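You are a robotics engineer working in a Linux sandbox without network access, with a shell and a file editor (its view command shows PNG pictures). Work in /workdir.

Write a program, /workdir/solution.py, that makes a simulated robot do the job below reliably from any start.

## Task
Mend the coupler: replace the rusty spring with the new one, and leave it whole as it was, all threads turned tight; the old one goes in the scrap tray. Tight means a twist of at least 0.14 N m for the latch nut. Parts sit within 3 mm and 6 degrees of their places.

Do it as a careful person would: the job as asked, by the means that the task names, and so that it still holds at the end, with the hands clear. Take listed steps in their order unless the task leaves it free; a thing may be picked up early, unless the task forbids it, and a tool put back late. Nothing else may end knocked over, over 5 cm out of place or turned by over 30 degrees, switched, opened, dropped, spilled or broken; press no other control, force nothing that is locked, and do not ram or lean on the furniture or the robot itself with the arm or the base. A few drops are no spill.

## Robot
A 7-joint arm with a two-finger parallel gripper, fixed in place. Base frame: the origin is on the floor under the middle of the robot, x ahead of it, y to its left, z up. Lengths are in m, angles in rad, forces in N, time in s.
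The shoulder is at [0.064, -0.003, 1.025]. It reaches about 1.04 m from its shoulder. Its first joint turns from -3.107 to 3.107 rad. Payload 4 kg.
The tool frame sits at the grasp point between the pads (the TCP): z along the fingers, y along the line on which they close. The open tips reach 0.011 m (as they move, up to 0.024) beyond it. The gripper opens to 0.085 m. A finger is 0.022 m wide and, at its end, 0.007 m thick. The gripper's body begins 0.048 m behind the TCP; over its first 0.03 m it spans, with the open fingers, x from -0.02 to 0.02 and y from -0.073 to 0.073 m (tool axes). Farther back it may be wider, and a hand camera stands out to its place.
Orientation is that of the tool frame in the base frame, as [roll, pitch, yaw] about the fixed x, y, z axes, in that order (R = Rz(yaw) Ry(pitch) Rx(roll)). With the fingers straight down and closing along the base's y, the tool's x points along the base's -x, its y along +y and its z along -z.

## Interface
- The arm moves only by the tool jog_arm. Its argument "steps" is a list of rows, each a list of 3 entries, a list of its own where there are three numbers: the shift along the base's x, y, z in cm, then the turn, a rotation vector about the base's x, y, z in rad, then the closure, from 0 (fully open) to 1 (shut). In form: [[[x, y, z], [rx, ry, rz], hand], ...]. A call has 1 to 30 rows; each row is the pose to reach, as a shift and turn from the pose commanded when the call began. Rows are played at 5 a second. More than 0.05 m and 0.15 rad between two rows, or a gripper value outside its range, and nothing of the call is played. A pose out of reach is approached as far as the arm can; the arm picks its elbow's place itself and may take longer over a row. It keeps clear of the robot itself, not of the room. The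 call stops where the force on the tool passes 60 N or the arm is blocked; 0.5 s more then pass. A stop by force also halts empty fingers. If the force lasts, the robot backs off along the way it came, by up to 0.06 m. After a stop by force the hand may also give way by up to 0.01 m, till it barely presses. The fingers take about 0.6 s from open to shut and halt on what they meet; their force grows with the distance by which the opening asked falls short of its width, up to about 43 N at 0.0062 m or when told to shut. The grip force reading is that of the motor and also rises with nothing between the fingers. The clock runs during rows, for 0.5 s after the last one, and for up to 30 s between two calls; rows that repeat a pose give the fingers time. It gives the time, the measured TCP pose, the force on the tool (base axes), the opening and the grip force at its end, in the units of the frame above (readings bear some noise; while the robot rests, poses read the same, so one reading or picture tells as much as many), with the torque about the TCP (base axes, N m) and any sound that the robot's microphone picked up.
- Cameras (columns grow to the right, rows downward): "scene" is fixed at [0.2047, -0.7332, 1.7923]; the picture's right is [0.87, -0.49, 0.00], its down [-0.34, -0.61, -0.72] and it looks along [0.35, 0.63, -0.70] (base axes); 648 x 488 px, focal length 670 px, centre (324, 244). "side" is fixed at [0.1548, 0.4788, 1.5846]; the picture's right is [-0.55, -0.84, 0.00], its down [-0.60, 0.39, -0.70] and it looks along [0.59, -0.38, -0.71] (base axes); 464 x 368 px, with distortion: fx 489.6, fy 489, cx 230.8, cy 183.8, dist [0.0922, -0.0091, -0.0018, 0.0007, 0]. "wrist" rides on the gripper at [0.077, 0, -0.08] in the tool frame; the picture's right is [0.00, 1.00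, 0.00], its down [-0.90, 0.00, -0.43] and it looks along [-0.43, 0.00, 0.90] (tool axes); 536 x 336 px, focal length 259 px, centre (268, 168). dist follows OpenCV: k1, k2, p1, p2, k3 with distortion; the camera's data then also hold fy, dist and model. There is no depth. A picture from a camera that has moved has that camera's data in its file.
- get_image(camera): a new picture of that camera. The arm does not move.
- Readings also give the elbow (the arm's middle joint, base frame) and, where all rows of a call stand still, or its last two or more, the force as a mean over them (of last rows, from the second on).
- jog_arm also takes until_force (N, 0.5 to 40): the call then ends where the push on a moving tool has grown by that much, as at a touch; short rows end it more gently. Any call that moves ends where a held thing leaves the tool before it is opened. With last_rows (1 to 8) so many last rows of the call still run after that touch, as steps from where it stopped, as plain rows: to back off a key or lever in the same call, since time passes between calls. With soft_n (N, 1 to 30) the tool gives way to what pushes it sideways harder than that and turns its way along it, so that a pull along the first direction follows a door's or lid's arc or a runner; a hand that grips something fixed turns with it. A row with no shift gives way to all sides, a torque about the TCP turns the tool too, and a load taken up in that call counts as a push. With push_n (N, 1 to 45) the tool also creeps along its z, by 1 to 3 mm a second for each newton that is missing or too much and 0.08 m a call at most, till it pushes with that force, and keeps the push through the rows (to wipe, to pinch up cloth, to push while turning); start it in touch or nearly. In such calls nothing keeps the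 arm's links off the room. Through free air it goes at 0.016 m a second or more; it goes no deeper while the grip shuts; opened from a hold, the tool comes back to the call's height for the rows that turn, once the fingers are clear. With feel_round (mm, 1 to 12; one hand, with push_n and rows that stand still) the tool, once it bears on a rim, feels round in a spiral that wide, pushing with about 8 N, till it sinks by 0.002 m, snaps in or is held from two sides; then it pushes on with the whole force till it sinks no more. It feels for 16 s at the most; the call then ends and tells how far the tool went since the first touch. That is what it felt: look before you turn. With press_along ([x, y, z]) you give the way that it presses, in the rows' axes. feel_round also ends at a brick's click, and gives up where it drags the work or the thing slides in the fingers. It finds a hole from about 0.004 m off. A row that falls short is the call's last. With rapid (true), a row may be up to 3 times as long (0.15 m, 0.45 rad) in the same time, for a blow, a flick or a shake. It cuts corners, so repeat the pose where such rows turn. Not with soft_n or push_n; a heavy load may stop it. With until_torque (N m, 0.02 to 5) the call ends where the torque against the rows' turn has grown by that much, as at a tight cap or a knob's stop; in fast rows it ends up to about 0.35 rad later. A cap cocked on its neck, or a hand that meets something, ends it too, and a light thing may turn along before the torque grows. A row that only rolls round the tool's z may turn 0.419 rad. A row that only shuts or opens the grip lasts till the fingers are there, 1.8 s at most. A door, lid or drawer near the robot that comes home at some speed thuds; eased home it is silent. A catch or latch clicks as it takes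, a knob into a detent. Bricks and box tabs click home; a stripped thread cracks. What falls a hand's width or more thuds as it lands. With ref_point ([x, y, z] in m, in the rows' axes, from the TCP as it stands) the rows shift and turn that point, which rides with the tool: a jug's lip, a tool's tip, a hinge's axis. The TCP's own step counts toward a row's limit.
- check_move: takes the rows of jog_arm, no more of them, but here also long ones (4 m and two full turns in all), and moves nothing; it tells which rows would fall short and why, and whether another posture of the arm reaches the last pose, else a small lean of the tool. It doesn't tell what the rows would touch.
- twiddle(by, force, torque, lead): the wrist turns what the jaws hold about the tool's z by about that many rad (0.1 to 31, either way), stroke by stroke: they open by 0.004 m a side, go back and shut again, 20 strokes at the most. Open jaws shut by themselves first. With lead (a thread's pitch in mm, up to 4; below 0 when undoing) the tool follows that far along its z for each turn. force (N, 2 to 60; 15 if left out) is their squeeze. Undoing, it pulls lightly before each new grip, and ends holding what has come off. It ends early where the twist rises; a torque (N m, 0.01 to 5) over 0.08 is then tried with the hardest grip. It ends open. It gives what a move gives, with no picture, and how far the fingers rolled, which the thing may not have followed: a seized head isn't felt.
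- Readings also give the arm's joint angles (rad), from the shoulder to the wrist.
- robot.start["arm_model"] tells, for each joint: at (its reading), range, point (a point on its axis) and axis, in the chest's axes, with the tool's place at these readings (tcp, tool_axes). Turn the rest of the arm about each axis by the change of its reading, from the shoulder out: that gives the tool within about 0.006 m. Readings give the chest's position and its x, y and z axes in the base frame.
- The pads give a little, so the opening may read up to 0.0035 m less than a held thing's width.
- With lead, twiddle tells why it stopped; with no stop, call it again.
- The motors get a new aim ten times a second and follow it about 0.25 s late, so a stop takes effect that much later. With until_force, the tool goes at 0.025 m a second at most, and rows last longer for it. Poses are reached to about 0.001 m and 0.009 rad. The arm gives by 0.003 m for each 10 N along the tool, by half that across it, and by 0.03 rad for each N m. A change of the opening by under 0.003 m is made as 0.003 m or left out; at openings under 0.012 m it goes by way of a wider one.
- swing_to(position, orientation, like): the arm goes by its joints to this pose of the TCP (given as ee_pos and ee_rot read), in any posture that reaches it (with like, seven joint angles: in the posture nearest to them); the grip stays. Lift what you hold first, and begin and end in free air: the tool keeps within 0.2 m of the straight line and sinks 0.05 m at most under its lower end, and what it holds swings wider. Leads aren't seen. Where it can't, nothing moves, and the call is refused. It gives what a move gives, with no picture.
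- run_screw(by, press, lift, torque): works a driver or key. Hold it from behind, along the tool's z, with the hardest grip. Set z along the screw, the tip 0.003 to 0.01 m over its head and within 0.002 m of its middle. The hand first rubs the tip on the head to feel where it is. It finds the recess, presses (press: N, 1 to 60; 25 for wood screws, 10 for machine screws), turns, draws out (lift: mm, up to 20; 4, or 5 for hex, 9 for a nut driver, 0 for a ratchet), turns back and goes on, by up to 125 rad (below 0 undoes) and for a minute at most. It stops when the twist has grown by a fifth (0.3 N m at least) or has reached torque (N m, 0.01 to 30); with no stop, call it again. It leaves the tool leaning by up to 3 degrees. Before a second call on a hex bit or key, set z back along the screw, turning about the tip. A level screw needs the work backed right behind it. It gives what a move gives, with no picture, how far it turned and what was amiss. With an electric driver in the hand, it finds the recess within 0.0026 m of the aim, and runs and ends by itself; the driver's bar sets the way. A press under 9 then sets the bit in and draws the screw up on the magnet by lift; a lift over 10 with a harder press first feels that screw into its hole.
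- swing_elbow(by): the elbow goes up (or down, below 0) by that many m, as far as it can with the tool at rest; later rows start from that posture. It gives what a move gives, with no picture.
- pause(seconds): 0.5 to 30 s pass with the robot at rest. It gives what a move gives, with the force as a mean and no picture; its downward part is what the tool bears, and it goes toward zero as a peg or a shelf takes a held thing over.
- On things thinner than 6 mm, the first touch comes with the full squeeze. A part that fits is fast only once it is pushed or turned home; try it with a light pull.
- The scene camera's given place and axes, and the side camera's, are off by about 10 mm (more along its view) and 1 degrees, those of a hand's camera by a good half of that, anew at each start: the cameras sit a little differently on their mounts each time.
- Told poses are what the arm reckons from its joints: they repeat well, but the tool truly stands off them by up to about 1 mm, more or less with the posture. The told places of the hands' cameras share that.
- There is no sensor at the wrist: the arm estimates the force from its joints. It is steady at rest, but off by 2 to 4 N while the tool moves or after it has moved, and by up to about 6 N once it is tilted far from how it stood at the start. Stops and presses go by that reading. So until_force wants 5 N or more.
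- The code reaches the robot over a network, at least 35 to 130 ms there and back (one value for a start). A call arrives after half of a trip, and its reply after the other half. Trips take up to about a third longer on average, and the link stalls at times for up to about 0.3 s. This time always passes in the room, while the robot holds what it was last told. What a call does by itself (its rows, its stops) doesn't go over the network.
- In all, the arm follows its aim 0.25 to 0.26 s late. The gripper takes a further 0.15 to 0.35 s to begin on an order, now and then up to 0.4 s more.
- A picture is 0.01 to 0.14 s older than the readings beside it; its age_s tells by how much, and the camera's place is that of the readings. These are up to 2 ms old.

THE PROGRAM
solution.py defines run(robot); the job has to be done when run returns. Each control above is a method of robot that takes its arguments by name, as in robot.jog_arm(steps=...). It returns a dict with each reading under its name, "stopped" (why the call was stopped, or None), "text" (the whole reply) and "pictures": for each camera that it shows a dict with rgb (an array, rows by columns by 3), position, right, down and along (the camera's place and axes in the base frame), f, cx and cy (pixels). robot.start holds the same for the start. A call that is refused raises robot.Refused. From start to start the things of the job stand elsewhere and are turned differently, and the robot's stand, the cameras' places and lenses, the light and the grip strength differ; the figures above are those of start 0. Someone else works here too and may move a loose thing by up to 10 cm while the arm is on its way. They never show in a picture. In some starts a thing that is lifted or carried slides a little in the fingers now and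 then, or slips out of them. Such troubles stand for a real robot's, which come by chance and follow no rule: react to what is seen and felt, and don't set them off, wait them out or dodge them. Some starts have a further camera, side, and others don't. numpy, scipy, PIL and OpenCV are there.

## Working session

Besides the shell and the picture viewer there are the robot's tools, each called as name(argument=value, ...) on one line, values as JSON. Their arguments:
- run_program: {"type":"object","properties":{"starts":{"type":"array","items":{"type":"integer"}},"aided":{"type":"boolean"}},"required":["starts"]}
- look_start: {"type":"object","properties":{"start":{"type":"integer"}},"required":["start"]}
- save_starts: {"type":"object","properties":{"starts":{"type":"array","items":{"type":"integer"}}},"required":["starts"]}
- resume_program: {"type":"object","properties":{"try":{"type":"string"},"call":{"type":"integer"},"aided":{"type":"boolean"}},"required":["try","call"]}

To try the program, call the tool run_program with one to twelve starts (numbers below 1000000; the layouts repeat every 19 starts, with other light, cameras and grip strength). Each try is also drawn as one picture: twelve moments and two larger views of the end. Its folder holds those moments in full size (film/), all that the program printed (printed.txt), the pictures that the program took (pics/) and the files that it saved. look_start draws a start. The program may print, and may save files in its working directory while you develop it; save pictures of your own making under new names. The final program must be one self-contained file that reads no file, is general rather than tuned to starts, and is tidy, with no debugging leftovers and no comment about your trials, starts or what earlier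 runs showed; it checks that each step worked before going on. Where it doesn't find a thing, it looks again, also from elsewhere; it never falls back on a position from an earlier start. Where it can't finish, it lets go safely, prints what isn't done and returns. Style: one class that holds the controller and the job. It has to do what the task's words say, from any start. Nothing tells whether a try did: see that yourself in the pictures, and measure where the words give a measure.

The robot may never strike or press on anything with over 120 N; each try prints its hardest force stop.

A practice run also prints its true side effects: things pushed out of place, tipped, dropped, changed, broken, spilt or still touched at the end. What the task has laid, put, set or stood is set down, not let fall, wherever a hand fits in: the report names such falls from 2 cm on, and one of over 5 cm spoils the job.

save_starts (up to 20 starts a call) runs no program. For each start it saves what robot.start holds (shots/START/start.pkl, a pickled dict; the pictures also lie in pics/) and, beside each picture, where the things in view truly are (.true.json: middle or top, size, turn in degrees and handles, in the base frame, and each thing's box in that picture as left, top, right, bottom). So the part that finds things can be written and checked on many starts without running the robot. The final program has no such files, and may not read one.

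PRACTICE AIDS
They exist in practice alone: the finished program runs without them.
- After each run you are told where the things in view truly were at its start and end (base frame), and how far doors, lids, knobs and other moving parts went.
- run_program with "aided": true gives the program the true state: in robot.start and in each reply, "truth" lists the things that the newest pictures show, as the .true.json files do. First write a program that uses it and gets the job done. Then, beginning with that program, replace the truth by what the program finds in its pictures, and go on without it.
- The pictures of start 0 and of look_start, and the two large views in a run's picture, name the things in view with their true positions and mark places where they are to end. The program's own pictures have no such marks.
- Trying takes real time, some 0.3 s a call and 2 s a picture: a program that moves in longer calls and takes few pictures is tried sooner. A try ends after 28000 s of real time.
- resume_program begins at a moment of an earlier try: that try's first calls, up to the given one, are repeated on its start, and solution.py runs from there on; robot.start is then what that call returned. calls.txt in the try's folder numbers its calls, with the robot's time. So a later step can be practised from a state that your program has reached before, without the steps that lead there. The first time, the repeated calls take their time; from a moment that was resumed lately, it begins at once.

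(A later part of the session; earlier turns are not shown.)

```bash
cd /workdir && sed -n 1,420p src/c_job.py
```

```text
class CouplerRepair:
    """The arm's controller and the job.

    InterruptedError means that a step went amiss in a way that a fresh attempt at it can mend, as when
    a part leaves the fingers. LookupError means that a thing cannot be found or got at. Each step
    starts from what is known of the parts: `places` has the poses of those at rest, and `doubtful`
    where to look first for those that have to be looked for. A washer in neither rides on the clamp.
    """

    def __init__(self, robot):
        self.robot = robot
        self.troubles = (InterruptedError, LookupError, robot.Refused)
        self.note(robot.start)
        self.aim = self.tool
        self.opening = FULL_OPENING
        first = robot.start["pictures"].get("wrist") or self.picture("wrist")
        self.camera_in_tool = np.linalg.inv(self.tool) @ make_view(first, np.ones(3)).pose
        self.gains = None
        self.mount = np.zeros(6)
        self.bench_z = BENCH_Z
        self.stud = None
        self.chart = None
        self.tray = None
        self.places = {}
        self.doubtful = {}
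        self.misses = []
        self.held = None
        self.hold = None
        self.tilt = 0.0

    # ------------------------------------------------------------ the job
    def run(self):
        steps = [("find the coupler", self.find_coupler),
                 ("take the nut off", self.remove_nut),
                 ("take the clamp and washer off", self.remove_clamp),
                 ("put the rusty spring in the scrap tray", self.scrap_old_spring),
                 ("fit the new spring, the clamp and the washer", self.assemble),
                 ("fit and tighten the nut", self.fasten_nut)]
        for done, (_, step) in enumerate(steps):
            try:
                self.persist(step)
            except self.troubles as trouble:
                self.let_go()
                print(f"Stopped because {trouble}. Not done: " + "; ".join(name for name, _ in steps[done:]) + ".")
                return
        print("The coupler is mended and the rusty spring is in the scrap tray.")

    def persist(self, step, retries=8):
        for _ in range(retries):
            try:
                return step()
            except InterruptedError as trouble:
                print(f"Trying again, since {trouble}.")
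                self.let_go()
        return step()

    def find_coupler(self):
        self.grip(FULL_OPENING)
        self.rise(self.bench_z + 0.36)
        for guess in self.coupler_guesses():
            wide = self.overview(guess, 0.05)
            found = filter(None, (find_stack(wide, at(place, self.seat_z("clamp")), 0.05) for place in coupler_candidates(wide, self.bench_z)[:2]))
            stack = next(found, None)
            if stack:
                break
        else:
            raise LookupError("the coupler was not found")
        near = self.overview(stack.pose[:3, 3], 0.16)
        self.measure_stud(stack.pose)
        for view in (wide, near):
            view.pose = nudge(view.told, self.mount)
            view.hidden = shade(view, finger_solids(view.tool, view.opening))
        self.chart_bench([wide, near])
        self.tray = find_tray(wide, self.bench_z) or find_tray(near, self.bench_z)
        self.places = {part: self.seated(part) for part in ("old spring", "clamp", "washer", "nut")}
        sightings = sorted(self.sight(wide, "new spring") + self.sight(near, "new spring"), key=lambda item: -item[0])
        if sightings and sightings[0][0] > 0.8:
            self.places["new spring"] = sightings[0][1]
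        else:
            self.doubtful["new spring"] = self.stud[:3, 3]

    def coupler_guesses(self):
        """Where the fixed cameras see the coupler, then places all round the arm."""
        for camera in self.robot.start["pictures"]:
            if camera != "wrist":
                picture = self.picture(camera)
                yield from coupler_candidates(make_view(picture, colour_gains(picture)), self.bench_z)[:1]
        for angle in (0.0, 0.7, 1.4, -0.7, -1.4):
            yield SHOULDER + 0.62 * heading(angle)

    def measure_stud(self, stack):
        """Calibrate the hand camera on the latch from two heights, then feel the top of the stud."""
        views, edges = [], []
        for height in (93 * MM, 28 * MM):
            self.move(within_reach(tool_pose(at(stack[:3, 3], self.bench_z + STUD_TOP + height), yaw_of(stack))), settle=True)
            views.append(self.look())
            found = find_stack(views[-1], at(stack[:3, 3], self.seat_z("clamp")), 0.05)
            if not found:
                raise InterruptedError("the latch was not seen from close by")
            edges.append(found.edges)
            self.mount, stack, misfit = calibrate(views, edges, found.pose, 2 * MM if len(views) == 1 else 20 * MM)
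        if misfit > 1.0:
            raise InterruptedError("the views of the latch disagree")
        top = stack[:3, 3] - UP * PARTS["clamp"].seat + UP * tip_reach(0)
        self.move(tool_pose(top + UP * 12 * MM, yaw_of(stack)))
        self.grip(0)
        self.move(tool_pose(top + UP * 5 * MM, yaw_of(stack)))
        if not self.feel_down(16 * MM):
            raise InterruptedError("the stud was not felt where it was seen")
        self.bench_z = self.tool[2, 3] - tip_reach(0) - STUD_TOP
        self.move(tool_pose(top + UP * 12 * MM, yaw_of(stack)))
        self.mount, stack, _ = calibrate(views, edges, upright(at(stack[:3, 3], self.seat_z("clamp")), yaw_of(stack)), 0.2 * MM)
        self.stud = upright(at(stack[:3, 3], self.bench_z + STUD_TOP), yaw_of(stack))

    def remove_nut(self):
        self.trace()
        if not self.on_stud("nut"):
            return
        if "come off" not in self.turn_nut(math.pi / 6, 1.3 * MM, "come off", by=-31, lead=-PITCH_MM):
            raise LookupError("the nut did not come off")
        # The free nut is rested on its thread and gripped deeper.
        self.feel_down(10 * MM)
        self.grip(PARTS["nut"].opening)
        self.move(raised(self.aim, self.seat_z("nut") + 2 * MM + tip_reach(PARTS["nut"].width)))
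        self.take_hold("nut", upright(at(self.tool[:3, 3], self.stud[2, 3] + THREAD_START), azimuth_and_lean(self.tool)[0]))
        self.lift_off()
        self.put_aside()

    def remove_clamp(self):
        self.trace()
        if self.on_stud("clamp"):
            self.take_from_stud("clamp")
            self.put_aside()

    def scrap_old_spring(self):
        part = "old spring"
        self.trace()
        try:
            self.take(part)
        except LookupError:
            if not self.in_tray(part):
                raise
            return
        self.set_down(self.scrap_place())
        self.locate(part)
        if not self.in_tray(part):
            raise InterruptedError("the rusty spring is not in the scrap tray")

    def assemble(self, parts=("new spring", "clamp", "washer")):
        """Put on the stud those of these parts that do not yet sit right."""
        for part in parts:
            self.gather()
            if not self.fitted(part):
                self.fetch(part)
                self.put_on_stud()
                self.trace()
                if not self.fitted(part):
                    raise InterruptedError(f"the {part} does not sit right")

    def fasten_nut(self):
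        self.assemble(("new spring", "clamp", "washer", "nut"))
        tight = "torque" in self.turn_nut(0.0, 3 * MM, "torque", by=31, lead=PITCH_MM, torque=TIGHT_TORQUE)
        self.doubt("clamp", "washer", "nut")
        self.trace()
        if not (tight and all(self.fitted(part) for part in ("clamp", "washer", "nut")) and self.places["nut"][2, 3] < self.seat_z("nut") + 4 * MM):
            self.remove_nut()
            raise InterruptedError("the latch did not come tight as it should")
        self.move(within_reach(tool_pose(self.stud[:3, 3] + UP * 0.13, yaw_of(self.stud))))

    def turn_nut(self, twist, lift, until, **turning):
        """Turn the nut, stroke by stroke, till the reason for a stop holds the words `until`; returns the last reason."""
        self.grip(PARTS["nut"].opening)
        self.travel(shifted(grip_pose("nut", self.places["nut"], yaw_of(self.stud) + twist), UP * lift))
        self.doubt("nut")
        for _ in range(7):
            stop = self.note(self.robot.twiddle(force=25, **turning))
            self.aim, self.opening = self.tool, self.reading["gripper_width"]
            if until in stop:
                break
            if self.opening < PARTS["nut"].width + 3 * MM:
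                raise InterruptedError("the nut was not between the fingers")
        return stop

    # ------------------------------------------------------------ where the parts are
    def seat_z(self, part):
        return self.bench_z + STUD_TOP + PARTS[part].seat

    def seated(self, part):
        return shifted(self.stud, UP * PARTS[part].seat)

    def on_stud(self, part):
        return part in self.places and apart(self.places[part][:3, 3], self.stud[:3, 3]) < 5 * MM

    def fitted(self, part):
        return self.on_stud(part) and (part != "clamp" or abs(wrap(yaw_of(self.places[part]) - yaw_of(self.stud))) < math.radians(4.5))

    def on_coupler(self, part, pose):
        x, y, _ = carry(np.linalg.inv(self.stud), middle(part, pose))
        start, end, half, _ = LEDGES[-1]
        return start < x < end and abs(y) < half

    def in_tray(self, part):
        if not self.tray or part not in self.places:
            return False
        return np.all(np.abs(carry(np.linalg.inv(self.tray.pose), middle(part, self.places[part]))[:2]) < self.tray.half)

    def doubt(self, *parts):
        for part in parts:
            if part in self.places:
                self.doubtful[part] = middle(part, self.places.pop(part))

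    def trace(self):
        """Look for the parts whose place is in doubt: on the stud if they were near it, and then all round."""
        near = [part for part in PARTS if part in self.doubtful and apart(self.doubtful[part], self.stud[:3, 3]) < 40 * MM]
        if near:
            self.travel(within_reach(tool_pose(self.stud[:3, 3] + UP * 40 * MM, yaw_of(self.stud))), settle=True)
            self.grip(60 * MM)
            view = self.look()
        for part in near:
            pose = find_on_stud(view, part, self.seated(part))
            if pose is not None and not (part == "new spring" and self.on_stud("old spring")):
                self.settle(part, pose)
        for part in list(self.doubtful):
            with contextlib.suppress(LookupError):
                self.locate(part)

    def settle(self, part, pose):
        self.doubtful.pop(part, None)
        self.places[part] = pose

    def gather(self):
        """Bring the parts that have fallen on the coupler out to the bench; the clamp comes off again if it is in the way."""
        self.trace()
        for part in [*self.doubtful, *self.places]:
            if part in self.doubtful or (self.on_coupler(part, self.places[part]) and not self.on_stud(part)):
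                try:
                    self.take(part)
                except LookupError as trouble:
                    if not self.on_stud("clamp") or self.on_stud("nut"):
                        raise
                    self.remove_clamp()
                    raise InterruptedError(f"{trouble} with the clamp on") from trouble
                self.put_aside()

    # ------------------------------------------------------------ handling parts
    def take(self, part):
        if self.on_stud(part):
            return self.take_from_stud(part)
        for _ in range(5):
            pose = self.locate(part)
            goal = self.plan_grip(part, pose)
            if goal is not None:
                self.grip(min(opening_for(part, pose, goal) + 10 * MM, FULL_OPENING))
                self.travel(within_reach(raised(goal, highest(part, pose) + 38 * MM)), direct=True)
                pose = self.look_closely(part, pose)
                if pose is None:
                    continue
                goal = self.plan_grip(part, pose)
            if goal is not None:
                return self.pick(part, pose, goal)
            self.drag(part, pose)
        raise LookupError(f"the {part} could not be got at")

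    def fetch(self, part):
        """Take a part so that it can go on the stud, first turning it over or bringing it nearer where need be."""
        for _ in range(8):
            self.take(part)
            if right_way_up(part, self.tool @ self.hold) and self.stud_pose() is not None:
                return
            self.put_aside()
        raise LookupError(f"the {part} could not be stood upright")

    def take_from_stud(self, part):
        pose = self.places[part]
        self.grip(PARTS[part].opening)
        self.pick(part, pose, grip_pose(part, pose, yaw_of(pose)))
        if part == "clamp" and self.on_stud("washer"):
            del self.places["washer"]
        self.lift_off()

    def lift_off(self):
        self.move(raised(self.aim, self.travel_z()), step=8 * MM)

    def pick(self, part, pose, goal):
        """Come down round a part with the fingers open, and shut them."""
        self.opening = opening_for(part, pose, goal)
        self.travel(within_reach(shifted(goal, UP * 25 * MM)), direct=not self.on_stud(part))
        if self.move(goal, step=5 * MM, until_force=6) and self.move(goal, step=3 * MM, until_force=8):
            early = self.tool[2, 3] - goal[2, 3]
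            if early > max(4 * MM, (highest(part, pose) - lowest(part, pose)) / 3):
                self.miss(part, pose, f"the fingers met something on the way to the {part}")
            self.move(shifted(goal, UP * (max(early, 0.0) + 0.5 * MM)), settle=True)
        self.take_hold(part, pose)

    def take_hold(self, part, pose):
        """Shut the fingers on a part that rests at this pose."""
        opening = self.opening
        self.grip(0)
        if self.reading["gripper_width"] < LEAST_WIDTH:
            self.grip(opening)
            self.miss(part, pose, f"the fingers missed the {part}")
        self.places.pop(part, None)
        self.doubtful.pop(part, None)
        self.held = part
        self.hold = np.linalg.inv(self.tool) @ pose
        self.hold[1, 3] -= middle(part, self.hold)[1]
        self.tilt = tilt_of(self.tool)

    def miss(self, part, pose, reason):
        self.misses.append(middle(part, pose))
        self.doubt(part)
        raise InterruptedError(reason)

    def drag(self, part, pose):
        """Press the shut fingers on a part that they have no room to take, and draw it into the open."""
        x, y, z = carry(np.linalg.inv(self.stud), middle(part, pose))
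        shift = carry(self.stud, [0.09, 0, z] if z > -80 * MM else [x, math.copysign(0.095, y), z]) - middle(part, pose)
        top = at(middle(part, pose), highest(part, pose))
        tools = [tilted(tool_pose(top, azimuth), tilt) @ frame([side * MM, 0, -tip_reach(0)])
                 for azimuth in yaw_of(self.stud) + np.arange(8) * math.pi / 4 for tilt in (0.0, 0.2, -0.2) for side in (0, 7, -7)]
        gaps = [self.gap(tool, 0.0, shifts=np.linspace(0, shift, 5)).min() if reachable(tool) else -1.0 for tool in tools]
        if max(gaps) < 0 or np.linalg.norm(shift) < 8 * MM:
            raise LookupError(f"the hand has no room to take the {part}")
        tool = tools[np.argmax(np.minimum(gaps, 4 * MM))]
        self.rise()
        self.grip(0)
        self.travel(shifted(tool, UP * 8 * MM))
        if self.feel_down(14 * MM):
            self.move(shifted(self.aim, shift), step=6 * MM, push_n=8)
        self.places[part] = shifted(pose, shift)
        self.rise()
        self.grip(PARTS[part].opening + 10 * MM)

    def grip_azimuths(self, part, pose):
        """Where the camera may point so that the fingers close on the part's flanks."""
        if not standing(pose):
            azimuth = math.atan2(pose[1, 2], pose[0, 2])
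            return [azimuth, azimuth + math.pi]
        if part == "clamp":
            return [yaw_of(pose)]
        return [bearing(pose[:3, 3]), *(yaw_of(self.stud) + np.arange(24) * math.pi / 12)]

    def plan_grip(self, part, pose):
        """A grip with room for the hand: one that turns a fallen part, or else one on its flanks, or else any that gets it out."""
        def room(tool):
            return min(self.gap(tool, opening_for(part, pose, tool)), 8 * MM) if reachable(tool, UP * 5 * MM) else -math.inf

        def worth(tool):
            twist = abs(wrap(azimuth_and_lean(tool)[0] - yaw_of(self.stud)))
            side = abs((middle(part, pose) - tool[:3, 3]) @ tool[:3, 0])
            return room(tool) - 0.4 * side - MM * (twist / 2 + 2 * (abs(tilt_of(tool)) > 0.01) + 4 * abs(tilt_of(tool)))

        flanks = self.grip_azimuths(part, pose)
        tilts = (0.0, 0.1, -0.1, 0.2, -0.2, 0.3, -0.3, 0.45, -0.45, 0.6, 0.8)
        turning = [tool for tool in turning_grips(part, pose, flanks) if self.gap(tool, PARTS[part].opening, part) > 0]
        straight = (grip_pose(part, pose, azimuth, tilt) for azimuth in flanks for tilt in tilts)
        cramped = (grip_pose(part, pose, azimuth, tilt, side * MM) for azimuth in yaw_of(self.stud) + np.arange(16) * math.pi / 8
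                   for tilt in tilts for side in (0, 4, -4, 7, -7))
        for grips, needed in ((turning, 5 * MM), (straight, 3 * MM), (cramped, 0.0)):
            best = max(grips, key=worth, default=None)
            if best is not None and room(best) > needed:
                return best
        return None

    def put_aside(self):
        """Put the held part on bare bench top: turned toward upright if the grip allows, and with room for any further turn."""
        part, hold = self.held, self.hold
        tilt = righting_tilt(part, hold, self.tilt)
        fallen = not right_way_up(part, tilted(tool_pose(np.zeros(3), 0.0), tilt) @ hold)
        options = []
        for azimuth in yaw_of(self.stud) + np.array(sorted(range(-7, 9), key=abs)) * math.pi / 8:
            tool = placing_pose(part, hold, np.zeros(3), azimuth, tilt)
            regrips = turning_grips(part, tool @ hold, (azimuth, azimuth + math.pi)) if fallen else []
            if part == "clamp":
                regrips = [grip_pose(part, tool @ hold, yaw_of(tool @ hold))]
            options.append((tool, regrips))
        self.set_down(self.parking_pose(part, options))

    def set_down(self, goal):
        """Lower the held part till it bears, with the tool near this pose, and let go."""
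        part = self.held
        self.travel(within_reach(shifted(goal, UP * 40 * MM)))
        near = within_reach(shifted(goal, UP * (SLIDE + 4 * MM)))
        if self.move(near, step=5 * MM, until_force=6) and self.move(near, step=3 * MM, until_force=8):
            self.chart.room = np.minimum(self.chart.room, apart(self.chart.points, goal[:3, 3]))
            raise InterruptedError(f"something is in the place for the {part}")
        if not self.feel_down(2 * SLIDE + 10 * MM, step=3 * MM):
            raise InterruptedError(f"nothing bore the {part}")
        self.release()

    def release(self):
        part, self.held = self.held, None
        self.places[part] = self.tool @ self.hold
        self.grip(min(self.reading["gripper_width"] + 12 * MM, FULL_OPENING))
        self.rise()

    def stud_pose(self):
        """The tool pose that stands the held part on top of the stud, or None where the grip does not allow that."""
        tool = tilted(tool_pose(np.zeros(3), yaw_of(self.stud)), self.tilt)
        tool = shifted(tool, self.stud[:3, 3] - (tool @ self.hold)[:3, 3])
        if abs(self.tilt) < 0.04:
            return tool if self.held != "clamp" or self.hold[0, 0] > 0.99 else None
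        seated = shifted(tool, UP * PARTS[self.held].seat)
        fits = self.held == "new spring" and abs(self.tilt) < 0.32 and reachable(seated) and self.gap(seated, PARTS[self.held].opening) > 2 * MM
        return tool if fits else None

    def put_on_stud(self):
        """Thread the held part over the stud, feeling round where it lands on the top, and lower it to its seat."""
        part = self.held
        goal = self.stud_pose()
        self.travel(raised(goal, self.travel_z()), settle=True)
        doubt = SLIDE
        if part == "nut":
            goal = shifted(goal, UP * self.measure_slide())
            doubt = 0.0
        rings = [radius * MM * heading(yaw_of(self.stud) + angle) for radius in (2.2, 4.2) for angle in np.array([1, 4, 0, 3, 2, 5]) * math.pi / 3]
        for offset in [np.zeros(3)] + rings:
            self.move(shifted(goal, offset + UP * (3 * MM + doubt)))
```

```bash
cd /workdir && sed -n 420,900p src/c_job.py
```

```text
            self.move(shifted(goal, offset + UP * (3 * MM + doubt)))
            if not self.feel_down(9 * MM + 2 * doubt, 8):
                break
            goal, doubt = raised(goal, self.tool[2, 3] + MM), 0.0
            self.move(shifted(self.aim, UP * 4 * MM))
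        else:
            raise InterruptedError(f"the {part} did not go over the stud")
        rest = THREAD_START if part == "nut" else PARTS[part].seat
        for force in (6, 10):
            self.feel_down(self.tool[2, 3] - goal[2, 3] - rest + doubt + 8 * MM, force, 4 * MM)
            if self.tool[2, 3] < goal[2, 3] + rest + 2 * MM:
                break
        if self.tool[2, 3] > goal[2, 3] + rest + SLIDE + 3 * MM:
            raise InterruptedError(f"the {part} stuck on the stud")
        self.release()
        self.places[part] = shifted(self.stud, UP * rest)
        if part != "new spring":
            self.doubt(part)
        if part == "clamp" and "washer" not in self.places:
            self.doubtful.setdefault("washer", self.stud[:3, 3])

    def measure_slide(self):
        """How far the held part has slid toward the fingertips."""
        view = self.look()
        view.hidden[:] = 0
        fits = [fit_outline(view, [(self.held, 0)], view.tool @ shifted(self.hold, UP * slide), [0.5 * MM, 0.5 * MM, 4 * MM, 0.01, 0.03, 0.01])
                for slide in np.linspace(-SLIDE, SLIDE, 5)]
        pose, share, _ = max(fits, key=lambda fit: fit[1])
        return (np.linalg.inv(view.tool) @ pose)[2, 3] - self.hold[2, 3] if share > 0.5 else 0.0

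    def let_go(self):
        """Put down whatever is held, in the open or else right where it is, and take the hand up."""
        for _ in range(3):
            with contextlib.suppress(*self.troubles):
                if self.held:
                    self.put_aside()
        with contextlib.suppress(*self.troubles):
            if self.held:
                part = self.held
                self.feel_down(self.tool[2, 3] - self.bench_z, step=4 * MM)
                self.release()
                self.doubt(part)
            self.grip(min(self.reading["gripper_width"] + 12 * MM, FULL_OPENING))
            self.rise()

    # ------------------------------------------------------------ looking
    def picture(self, camera):
        return self.robot.get_image(camera=camera)["pictures"][camera]

    def look(self):
        picture = self.picture("wrist")
        if self.stud is None:
            self.gains = colour_gains(picture)
        view = make_view(picture, self.gains)
        view.tool, view.opening = self.tool, self.reading["gripper_width"]
        view.told = self.tool @ self.camera_in_tool
        view.pose = nudge(view.told, self.mount)
        view.hidden = shade(view, finger_solids(view.tool, view.opening))
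        return view

    def overview(self, place, back):
        """Look straight down from high up, with the TCP so much nearer to the shoulder than the place."""
        position = at(place - back * heading(bearing(place)), self.bench_z + 0.35)
        self.rise(position[2])
        self.move(within_reach(tool_pose(position, bearing(place), outward_lean(place, 0.44))), settle=True)
        return self.look()

    def sight(self, view, part):
        """Where a view may show the loose part, as pairs of a score and a pose, best first."""
        steel, body = self.cover(view, COUPLER), self.cover(view, COUPLER[1:])
        others = {other: pose for other, pose in self.places.items() if other != part and (other, part) != ("clamp", "washer")}
        covered = self.cover(view, COUPLER[-1:]) | shade(view, [carry(pose, solid(other)) for other, pose in others.items()])
        scale = pixels_per_metre(view, on_level(view, view.lens[:2, 2], self.bench_z + 0.02))
        layers, likely = cues(view, part, steel, scale)
        taken = [middle(other, pose) for other, pose in others.items() if other != "clamp"] + [self.stud[:3, 3]]
        taken += [place for place in self.misses if np.sum(apart(self.misses, place) < 12 * MM) > 2]
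        places = (self.support(view, pixel, body[pixel[1], pixel[0]]) for pixel in peaks(likely * (covered == 0), 6 * MM * scale, 0.05))
        places = itertools.islice((place for place in places if place is not None and apart(taken, place).min() > 12 * MM), 14)
        found = [match(view, layers, part, resting_poses(part, place), 10 * MM) for place in places]
        return sorted(((score, pose) for pose, score in found if apart(taken, middle(part, pose)).min() > 12 * MM), key=lambda item: -item[0])

    def support(self, view, pixel, on_body):
        """The point on the surface under a part that shows at this pixel, or None where none can rest or be told from glints."""
        for (start, end, half, level), hidden in zip(LEDGES, (False, False, on_body)):
            place = on_level(view, pixel, self.stud[2, 3] + level + 9 * MM) - 9 * MM * UP
            x, y, _ = carry(np.linalg.inv(self.stud), place)
            if start < x < end and abs(y) < half and not hidden:
                return place if view.pose[2, 3] < self.bench_z + 0.3 or level < -0.1 else None
        place = on_level(view, pixel, self.bench_z + 10 * MM) - 10 * MM * UP
        if on_body or apart(place, self.stud[:3, 3]) > 0.45 or self.charted(self.chart.depth, place[None])[0] > 10 * MM:
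            return None
        trays = plan_view(view, np.maximum(tint(view, "blue"), tint(view, "red")), place, 0.04, 4 * MM)[0]
        return place + UP * TRAY_FLOOR * (trays.mean() > 0.3)

    def look_at(self, place):
        """Look at a place from as low as the hand can pass, with the camera nearly over it."""
        tools = (within_reach(tool_pose(at(place - 20 * MM * heading(azimuth), self.travel_z() + lift), azimuth))
                 for lift in np.arange(6) * 0.04 for azimuth in yaw_of(self.stud) + np.array([0, 1, -1, 2]) * math.pi / 2)
        for tool in tools:
            if self.gap(tool, self.opening) > 8 * MM:
                break
        self.travel(tool, direct=True)
        return self.look()

    def survey(self, expected):
        """Views of a place, then along the coupler, along its sides and from high up."""
        yield self.look_at(expected)
        self.grip(FULL_OPENING)
        for x, y in ((0.06, 0), (-0.05, 0), (-0.16, 0), (-0.03, 0.09), (0.13, 0.09), (0.19, 0), (0.13, -0.09), (-0.03, -0.09)):
            yield self.look_at(carry(self.stud, [x, y, 0]))
        for x in (0.0, -0.2, 0.2):
            yield self.overview(carry(self.stud, [x, 0, 0]), 0.1)

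    def locate(self, part):
        """Find a loose part. Each sighting is checked from right above: clear ones at once, faint ones after the last view."""
        self.doubt(part)
        expected, sure, sightings = self.doubtful[part], PARTS[part].score, []
        for view in itertools.chain(self.survey(expected), [None]):
            sightings = sorted(sightings + (self.sight(view, part) if view else []), key=lambda item: -item[0])
            while sightings and sightings[0][0] > sure + (0.08 if view else -0.12):
                best, place = sightings[0], middle(part, sightings[0][1])
                sightings = [item for item in sightings if apart(middle(part, item[1]), place) > 15 * MM]
                for score, pose in [best] if apart(place, expected) < 12 * MM else self.sight(self.look_at(place), part):
                    if score > sure and apart(middle(part, pose), place) < 25 * MM:
                        self.settle(part, pose)
                        return pose
        raise LookupError(f"the {part} was not found")

    def look_closely(self, part, pose):
        """The part's exact pose as seen from just above it, or None where it is no longer there."""
        view = self.look()
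        layers, _ = cues(view, part, self.cover(view, COUPLER), pixels_per_metre(view, pose[:3, 3]))
        place = at(middle(part, pose), lowest(part, pose))
        alike = [other for other in resting_poses(part, place) if other[:3, 2] @ pose[:3, 2] > 0.9]
        seen, score = match(view, layers, part, alike, 8 * MM)
        if score < PARTS[part].score - 0.1 or apart(seen[:3, 3], pose[:3, 3]) > 10 * MM:
            return None
        if seen[2, 2] > 0.9:
            fit, share, _ = fit_outline(view, [(part, 0)], seen, [3 * MM, 3 * MM, 0.2 * MM, 0.005, 0.005, 0.1 if part == "clamp" else 0.001])
            seen = upright(fit[:3, 3], yaw_of(fit)) if share > 0.5 else seen
        self.places[part] = seen
        return seen

    def cover(self, view, boxes):
        return shade(view, [carry(self.stud, box_corners(*box.T)) for box in boxes])

    # ------------------------------------------------------------ room
    def chart_bench(self, views):
        """Chart the bare bench top, and how far each place lies within something tall."""
        centre, half, pixel = at(self.stud[:3, 3], self.bench_z), 0.6, 4 * MM
        seen = 0
        for view in views:
            plan, points = plan_view(view, np.dstack([tint(view, name) for name in ("bench", "blue", "red")] + [view.hidden == 0]), centre, half, pixel)
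            seen = np.maximum(seen, plan)
        local = carry(np.linalg.inv(self.stud), points)
        coupler = (np.abs(local[..., 0] - 0.02) < 0.16) & (np.abs(local[..., 1]) < 0.075)
        low = opened(seen[..., :3].max(2) > 0.5, 5) | coupler
        nearest_seen = distance_transform_edt(~opened(seen[..., 3] > 0.99, 5), return_indices=True)[1]
        tall = opened(~low, 13)[tuple(nearest_seen)]
        depth = distance_transform_edt(tall) - distance_transform_edt(~tall)
        self.chart = SimpleNamespace(points=points, pixel=pixel, room=distance_transform_edt(seen[..., 0] > 0.5) * pixel, depth=depth * pixel)

    def charted(self, layer, points):
        cells = np.moveaxis(points - self.chart.points[0, 0], -1, 0)[1::-1] / self.chart.pixel
        return map_coordinates(layer, cells, order=1, mode="nearest")

    def gap(self, tool, opening, wanted=None, shifts=(0.0, 0.0, 0.0)):
        """The hand's least distance from the coupler and from tall things, which are taken to slope like the leaflet.

        Where the `wanted` part is named, low things and the other parts count too. With rows of
        `shifts` there is one distance for each shift of the tool.
        """
        shifts = np.asarray(shifts)[..., None, :]
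        wrist = wrist_of(tool) + shifts
        forearm = wrist + np.array([[0.15], [0.3], [0.45]]) * (SHOULDER + 0.25 * UP - wrist) - 0.07 * UP
        points = np.concatenate([carry(tool, hand_points(opening)) + shifts, forearm], -2)
        local = carry(np.linalg.inv(self.stud), points)
        gaps = []
        stacked = [carry(np.linalg.inv(self.stud) @ pose, solid(part)) for part, pose in self.places.items() if self.on_stud(part)]
        for low, high in [*COUPLER, *((corners.min(0), corners.max(0)) for corners in stacked)]:
            if np.any(local[..., 2] < high[2] + (20 * MM if high[2] > -50 * MM else 0)):
                beyond = np.maximum(low - local, local - high)
                gaps.append(np.linalg.norm(np.maximum(beyond, 0), axis=-1) + np.minimum(beyond.max(-1), 0))
        rise = points[..., 2] - self.bench_z
        gaps.append(np.maximum(0.46 * rise - 0.89 * self.charted(self.chart.depth, points), rise - 0.27))
        if self.tray:
            rim = (np.abs(carry(np.linalg.inv(self.tray.pose), points)[..., :2]) - self.tray.half).max(-1)
            gaps.append(np.maximum(np.abs(rim) - 3 * MM, rise - TRAY_RIM))
        if wanted:
            beside = np.maximum(self.charted(self.chart.room, points) - 4 * MM, rise - 28 * MM)
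            gaps.append(np.where(apart(points, tool[:3, 3] + shifts) < 45 * MM, 1.0, beside))
            gaps += [np.linalg.norm(points - middle(part, pose), axis=-1) - PARTS[part].width for part, pose in self.places.items()
                     if part != wanted and not self.on_stud(part)]
        return np.min([gap.min(-1) for gap in gaps], 0)

    def parking_pose(self, part, options):
        """A roomy tool pose on bare bench top near the stud.

        Each option is a tool pose for a part at the origin, and the grips of which one has to have room there later.
        """
        points, room = self.chart.points.reshape(-1, 3), self.chart.room.ravel()
        for pose in self.places.values():
            room = np.minimum(room, apart(points, pose[:3, 3]) - 0.04)
        spare, away = room - PARTS[part].opening / 2 - 12 * MM, apart(points, self.stud[:3, 3])
        free = (spare > 0) & (away < 0.4)
        points, merit = points[free], 0.4 * np.minimum(spare[free], 15 * MM) - 0.04 * away[free]
        merit -= 6 * MM * ~reachable(tool_pose(UP * 0.16, 0.0), points)

        def gaps(tool, tried):
            return np.where(reachable(tool, tried + UP * 5 * MM), self.gap(tool, PARTS[part].opening + 10 * MM, part, tried), -1.0)

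        best = (-math.inf, None)
        for tool, regrips in options:
            chosen = np.flatnonzero(reachable(tool, points + UP * 5 * MM) & (self.charted(self.chart.depth, points + at(wrist_of(tool), 0)) < 0.1))
            chosen = chosen[::len(chosen) // 250 + 1]
            if len(chosen):
                gap = np.minimum(gaps(tool, points[chosen]), np.max([gaps(regrip, points[chosen]) for regrip in regrips], 0) if regrips else math.inf)
                worth = np.minimum(gap, 15 * MM) + merit[chosen] - MM * abs(wrap(azimuth_and_lean(tool)[0] - yaw_of(self.stud)))
                worth[gap < MM] = -math.inf
                best = max(best, (worth.max(), shifted(tool, points[chosen[np.argmax(worth)]])), key=lambda item: item[0])
            if best[0] > 10 * MM:
                break
        if best[1] is None:
            raise LookupError(f"there is no room to put the {part} down")
        return best[1]

    def scrap_place(self):
        """A tool pose that puts the held spring in the scrap tray, which is looked at afresh."""
        last_seen = [self.tray.pose[:3, 3]] if self.tray else []
        views = itertools.chain((self.look_at(place - 40 * MM * heading(yaw_of(self.stud))) for place in last_seen),
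                                (self.overview(place, 0.1) for place in last_seen + [carry(self.stud, [x, 0, 0]) for x in (0.25, 0.0, -0.25)]))
        self.tray = next(filter(None, (find_tray(view, self.bench_z) for view in views)), None)
        if not self.tray:
            raise LookupError("the scrap tray was not found")
        options = []
        for x, y, _ in box_corners((-1, 0, 1), (-1, 0, 1), (0,)):
            place = carry(self.tray.pose, [*(self.tray.half - 48 * MM) * (x, y), 0])
            options.append(within_reach(placing_pose(self.held, self.hold, place, yaw_of(self.stud), self.tilt)))
        return max(options, key=lambda tool: min(self.gap(tool, 35 * MM, self.held), 15 * MM) - 0.05 * np.linalg.norm(tool[:2, 2]) - 0.02 * apart(tool[:3, 3], self.tray.pose[:3, 3]))

    # ------------------------------------------------------------ the arm
    def note(self, reading):
        self.reading = reading
        self.tool = frame(reading["ee_pos"], Rotation.from_euler("xyz", reading["ee_rot"]).as_matrix())
        return reading["stopped"] or ""

    def jog(self, poses, **options):
        """Play these tool poses; returns why the call stopped, if it did."""
        closure = 1 - self.opening / FULL_OPENING
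        rows = [[(100 * (pose[:3, 3] - self.aim[:3, 3])).tolist(), turn_between(self.aim, pose).tolist(), closure] for pose in poses]
        stop = self.note(self.robot.jog_arm(steps=rows, **options))
        self.aim = poses[-1]
        if stop or np.linalg.norm(self.tool[:3, 3] - self.aim[:3, 3]) > 4 * MM:
            self.aim = self.tool
        elif not options:
            self.aim = frame(0.7 * self.aim[:3, 3] + 0.3 * self.tool[:3, 3], turn(0.3 * turn_between(self.aim, self.tool)) @ self.aim[:3, :3])
        if self.held and ("left the tool" in stop or self.reading["gripper_width"] < LEAST_WIDTH):
            part, self.held = self.held, None
            self.doubtful[part] = middle(part, self.tool @ self.hold)
            raise InterruptedError(f"the {part} slipped out of the fingers")
        return stop

    def path(self, goals, step):
        """Poses on straight lines through these goals, turning the way that the last joint allows."""
        poses, start = [], self.aim
        roll = self.reading["joint angles"][6]
        for goal in goals:
            (azimuth, lean), (azimuth_to, lean_to) = azimuth_and_lean(start), azimuth_and_lean(goal)
            shift, spin = goal[:3, 3] - start[:3, 3], wrap(azimuth_to - azimuth)
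            roll -= wrap(bearing(wrist_of(goal)) - bearing(wrist_of(start)))
            if abs(roll + spin) > 2.9 and abs(spin) > 0.3:
                spin = wrap(roll + spin) - roll
            roll += spin
            count = max(1, math.ceil(max(np.linalg.norm(shift) / step, (abs(spin) + np.linalg.norm(lean_to - lean)) / 0.14)))
            poses += [tool_pose(start[:3, 3] + shift * k, azimuth + spin * k, lean + (lean_to - lean) * k) for k in np.arange(1, count + 1) / count]
            poses += [goal] * (goal is not goals[-1])
            start = goal
        return poses

    def move(self, *goals, step=0.04, settle=False, **options):
        """Go through these poses; returns why it stopped, if it did."""
        poses = self.path(goals, step) + [goals[-1]] * settle
        for first in range(0, len(poses), 22):
            stop = self.jog(poses[first:first + 22], **options)
            if stop and options:
                return stop
            if stop or np.linalg.norm(self.tool[:3, 3] - poses[first:first + 22][-1][:3, 3]) > 15 * MM:
                raise InterruptedError(f"the arm was held up ({stop or 'out of reach'})")
        return ""

    def travel_z(self):
        """The TCP's height at which the fingers and what they hold pass over the stud."""
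        hang = np.linalg.norm(carry(self.hold, solid(self.held)) * (0.3, 0, 1), axis=1).max() + SLIDE + 4 * MM if self.held else 0.0
        return self.bench_z + STUD_TOP + max(hang, 40 * MM)

    def rise(self, z=0.0):
        z = max(z, self.travel_z())
        if self.aim[2, 3] < z - 2 * MM:
            self.move(within_reach(raised(self.aim, z)))

    def travel(self, goal, direct=False, settle=False):
        """Go up as far as the hand needs, across and down to a pose; with `direct`, a small change of pose is made at once."""
        goals = []
        if apart(goal[:3, 3], self.aim[:3, 3]) > (30 * MM if direct else 3 * MM) or np.linalg.norm(turn_between(self.aim, goal)) > 0.2:
            for z in self.travel_z() + np.arange(8) * 0.03:
                ends = [within_reach(raised(end, max(z, end[2, 3]))) for end in (self.aim, goal)]
                across = self.path(ends, 0.03)[len(self.path(ends[:1], 0.03)):]
                if min(self.gap(pose, self.opening) for pose in across) > 6 * MM:
                    break
            goals = [high for high, end in zip(ends, (self.aim, goal)) if high[2, 3] > end[2, 3] + 3 * MM]
        self.move(*goals, goal, settle=settle or direct)

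    def feel_down(self, depth, force=5, step=2 * MM):
        """Lower the tool gently; tells whether it met something."""
        return bool(self.move(shifted(self.aim, -UP * depth), step=step, until_force=force))

    def grip(self, opening):
        if opening != self.opening:
            self.opening = opening
            self.jog([self.aim])


def run(robot):
    CouplerRepair(robot).run()
```

```bash
cd /workdir && sed -n 40,140p src/b_vision.py
```

```text
def plan_view(view, image, centre, half, pixel):
    """Resample an image onto the level square round `centre`; rows run along y, columns along x."""
    steps = np.arange(-round(half / pixel), round(half / pixel) + 1) * pixel
    xs, ys = np.meshgrid(steps, steps)
    points = centre + np.stack([xs, ys, np.zeros_like(xs)], -1)
    pixels = project(view, points).astype(np.float32)
    return cv2.remap(image.astype(np.float32), pixels, None, cv2.INTER_LINEAR), points


def opened(mask, size):
    """A mask without its parts that are narrower than `size` pixels."""
    return cv2.morphologyEx(mask.astype(np.uint8), cv2.MORPH_OPEN, cv2.getStructuringElement(cv2.MORPH_ELLIPSE, (size, size))) > 0


def closed(image):
    return cv2.morphologyEx(image, cv2.MORPH_CLOSE, np.ones((3, 3)))


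def tint(view, name):
    """How strongly each pixel shows a colour, from 0 to 1, whatever its brightness."""
    r, g, b = cv2.split(view.rgb)
    level = g + 8
    if name == "brass":
        value = ((2 * g - r - b) / level - 0.08) / 0.12 * (r > 0.92 * g)
    elif name == "blue":
        value = ((b - r) / (b + r + 16) - 0.08) / 0.1
    elif name == "red":
        value = ((r + b - 2 * g) / level - 0.25) / 0.2 * (r > 1.3 * b) * (g - b < 0.17 * (r - b))
    elif name == "rust":
        value = ((r - g) / level - 0.32) / 0.14 * (g - b > 0.17 * (r - b))
    elif name == "grey":
        value = (0.26 - np.hypot(r - g, b - g) / level) / 0.12
    else:
        value = (0.2 - np.hypot(r - 1.25 * g, b - 0.745 * g) / level) / 0.1 * (g > 45) * (g < 175)
    return np.clip(value, 0, 1) * (view.hidden == 0)


def contrast(view, part):
    """An image, linear in colour, that is higher on the part than round it."""
    r, g, b = cv2.split(view.rgb)
    if part == "clamp":
        return np.maximum(2 * g - r - b, 0)
    if part == "nut":
        return np.maximum(b - r, 0)
    if part == "new spring":
        return closed(-np.abs(b - r))
    if part == "old spring":
        return closed(40 * tint(view, "rust"))
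    return -np.abs(b - r)


# ---------------------------------------------------------------- outlines
def round_wall(radius, low, high, count=36):
    """Samples of a wall as rows of x, y, outward x, outward y, lower z, upper z."""
    out = circle(1.0, 0.0, count)[:, :2]
    return np.hstack([out * radius, out, np.tile([low, high], (count, 1))])


def clamp_wall():
    rows = [[17.6, y, 1, 0, 0, 12] for y in np.linspace(-16, 16, 13)]
    for side in (-1, 1):
        rows += [[x, side * 18.8, 0, side, 0, 12] for x in np.linspace(-33, 15, 15)]
    rows += [[-54 + 24.7 * math.cos(a), 24.7 * math.sin(a), -math.cos(a), -math.sin(a), 0, 12] for a in np.linspace(-0.6, 0.6, 11)]
    return np.array(rows) * [MM, MM, 1, 1, MM, MM]


# Of the nut, its blue collar is tracked.
WALL = {"clamp": clamp_wall(), "washer": round_wall(14.5 * MM, 0, 3 * MM), "nut": round_wall(7.95 * MM, 10.8 * MM, 14 * MM),
        "new spring": round_wall(8.85 * MM, 0.7 * MM, 33.3 * MM), "old spring": round_wall(8.85 * MM, 0.7 * MM, 33.3 * MM)}
# What shows of the assembled latch, by height over the clamp's underside, and what hides parts of it.
STACK = [("clamp", 0.0), ("washer", 12 * MM), ("nut", 15 * MM)]
STACK_SOLIDS = [cylinder(12 * MM, 15 * MM, 27 * MM), cylinder(9.5 * MM, 27 * MM, 30 * MM), cylinder(6 * MM, 20 * MM, 34 * MM)]


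def outline(view, part, pose):
    """Points on the part's silhouette in its own frame, and the outline's direction at each."""
    eye = carry(np.linalg.inv(pose), view.pose[:3, 3])
    wall = WALL[part]
    facing = np.sum((eye[:2] - wall[:, :2]) * wall[:, 2:4], 1) > 0
    points = np.column_stack([wall[:, :2], np.where(facing, wall[:, 4], wall[:, 5])])
    along = np.column_stack([-wall[:, 3], wall[:, 2], np.zeros(len(wall))])
    for k in np.flatnonzero(facing != np.roll(facing, 1)) if "spring" in part else ():
        points = np.vstack([points, [[*wall[k, :2], z] for z in np.linspace(*wall[k, 4:], 10)]])
        along = np.vstack([along, np.tile(-UP if facing[k] else UP, (10, 1))])
    if part != "clamp":
        return points, along
    # The clamp's flanks and nose mirror dark things, so their lower edges cannot be trusted.
    usable = ~facing | (wall[:, 2] > 0.99)
    return points[usable], along[usable]


def find_edges(view, image, pose, points, along, reach, blind):
    """For outline points, the nearest place across the outline where the image falls off."""
    pixels = project(view, carry(pose, points))
    tangent = project(view, carry(pose, points + 0.1 * MM * along)) - pixels
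    normal = np.column_stack([-tangent[:, 1], tangent[:, 0]]) / np.linalg.norm(tangent, axis=1)[:, None]
    offsets = np.arange(-reach - 1.5, reach + 1.51, 0.5)
    probes = (pixels[:, None] + normal[:, None] * offsets[:, None]).transpose(2, 0, 1)[::-1]
    profile = map_coordinates(image, probes, order=1, mode="nearest")
    fall = profile[:, :-4] - profile[:, 4:]
```

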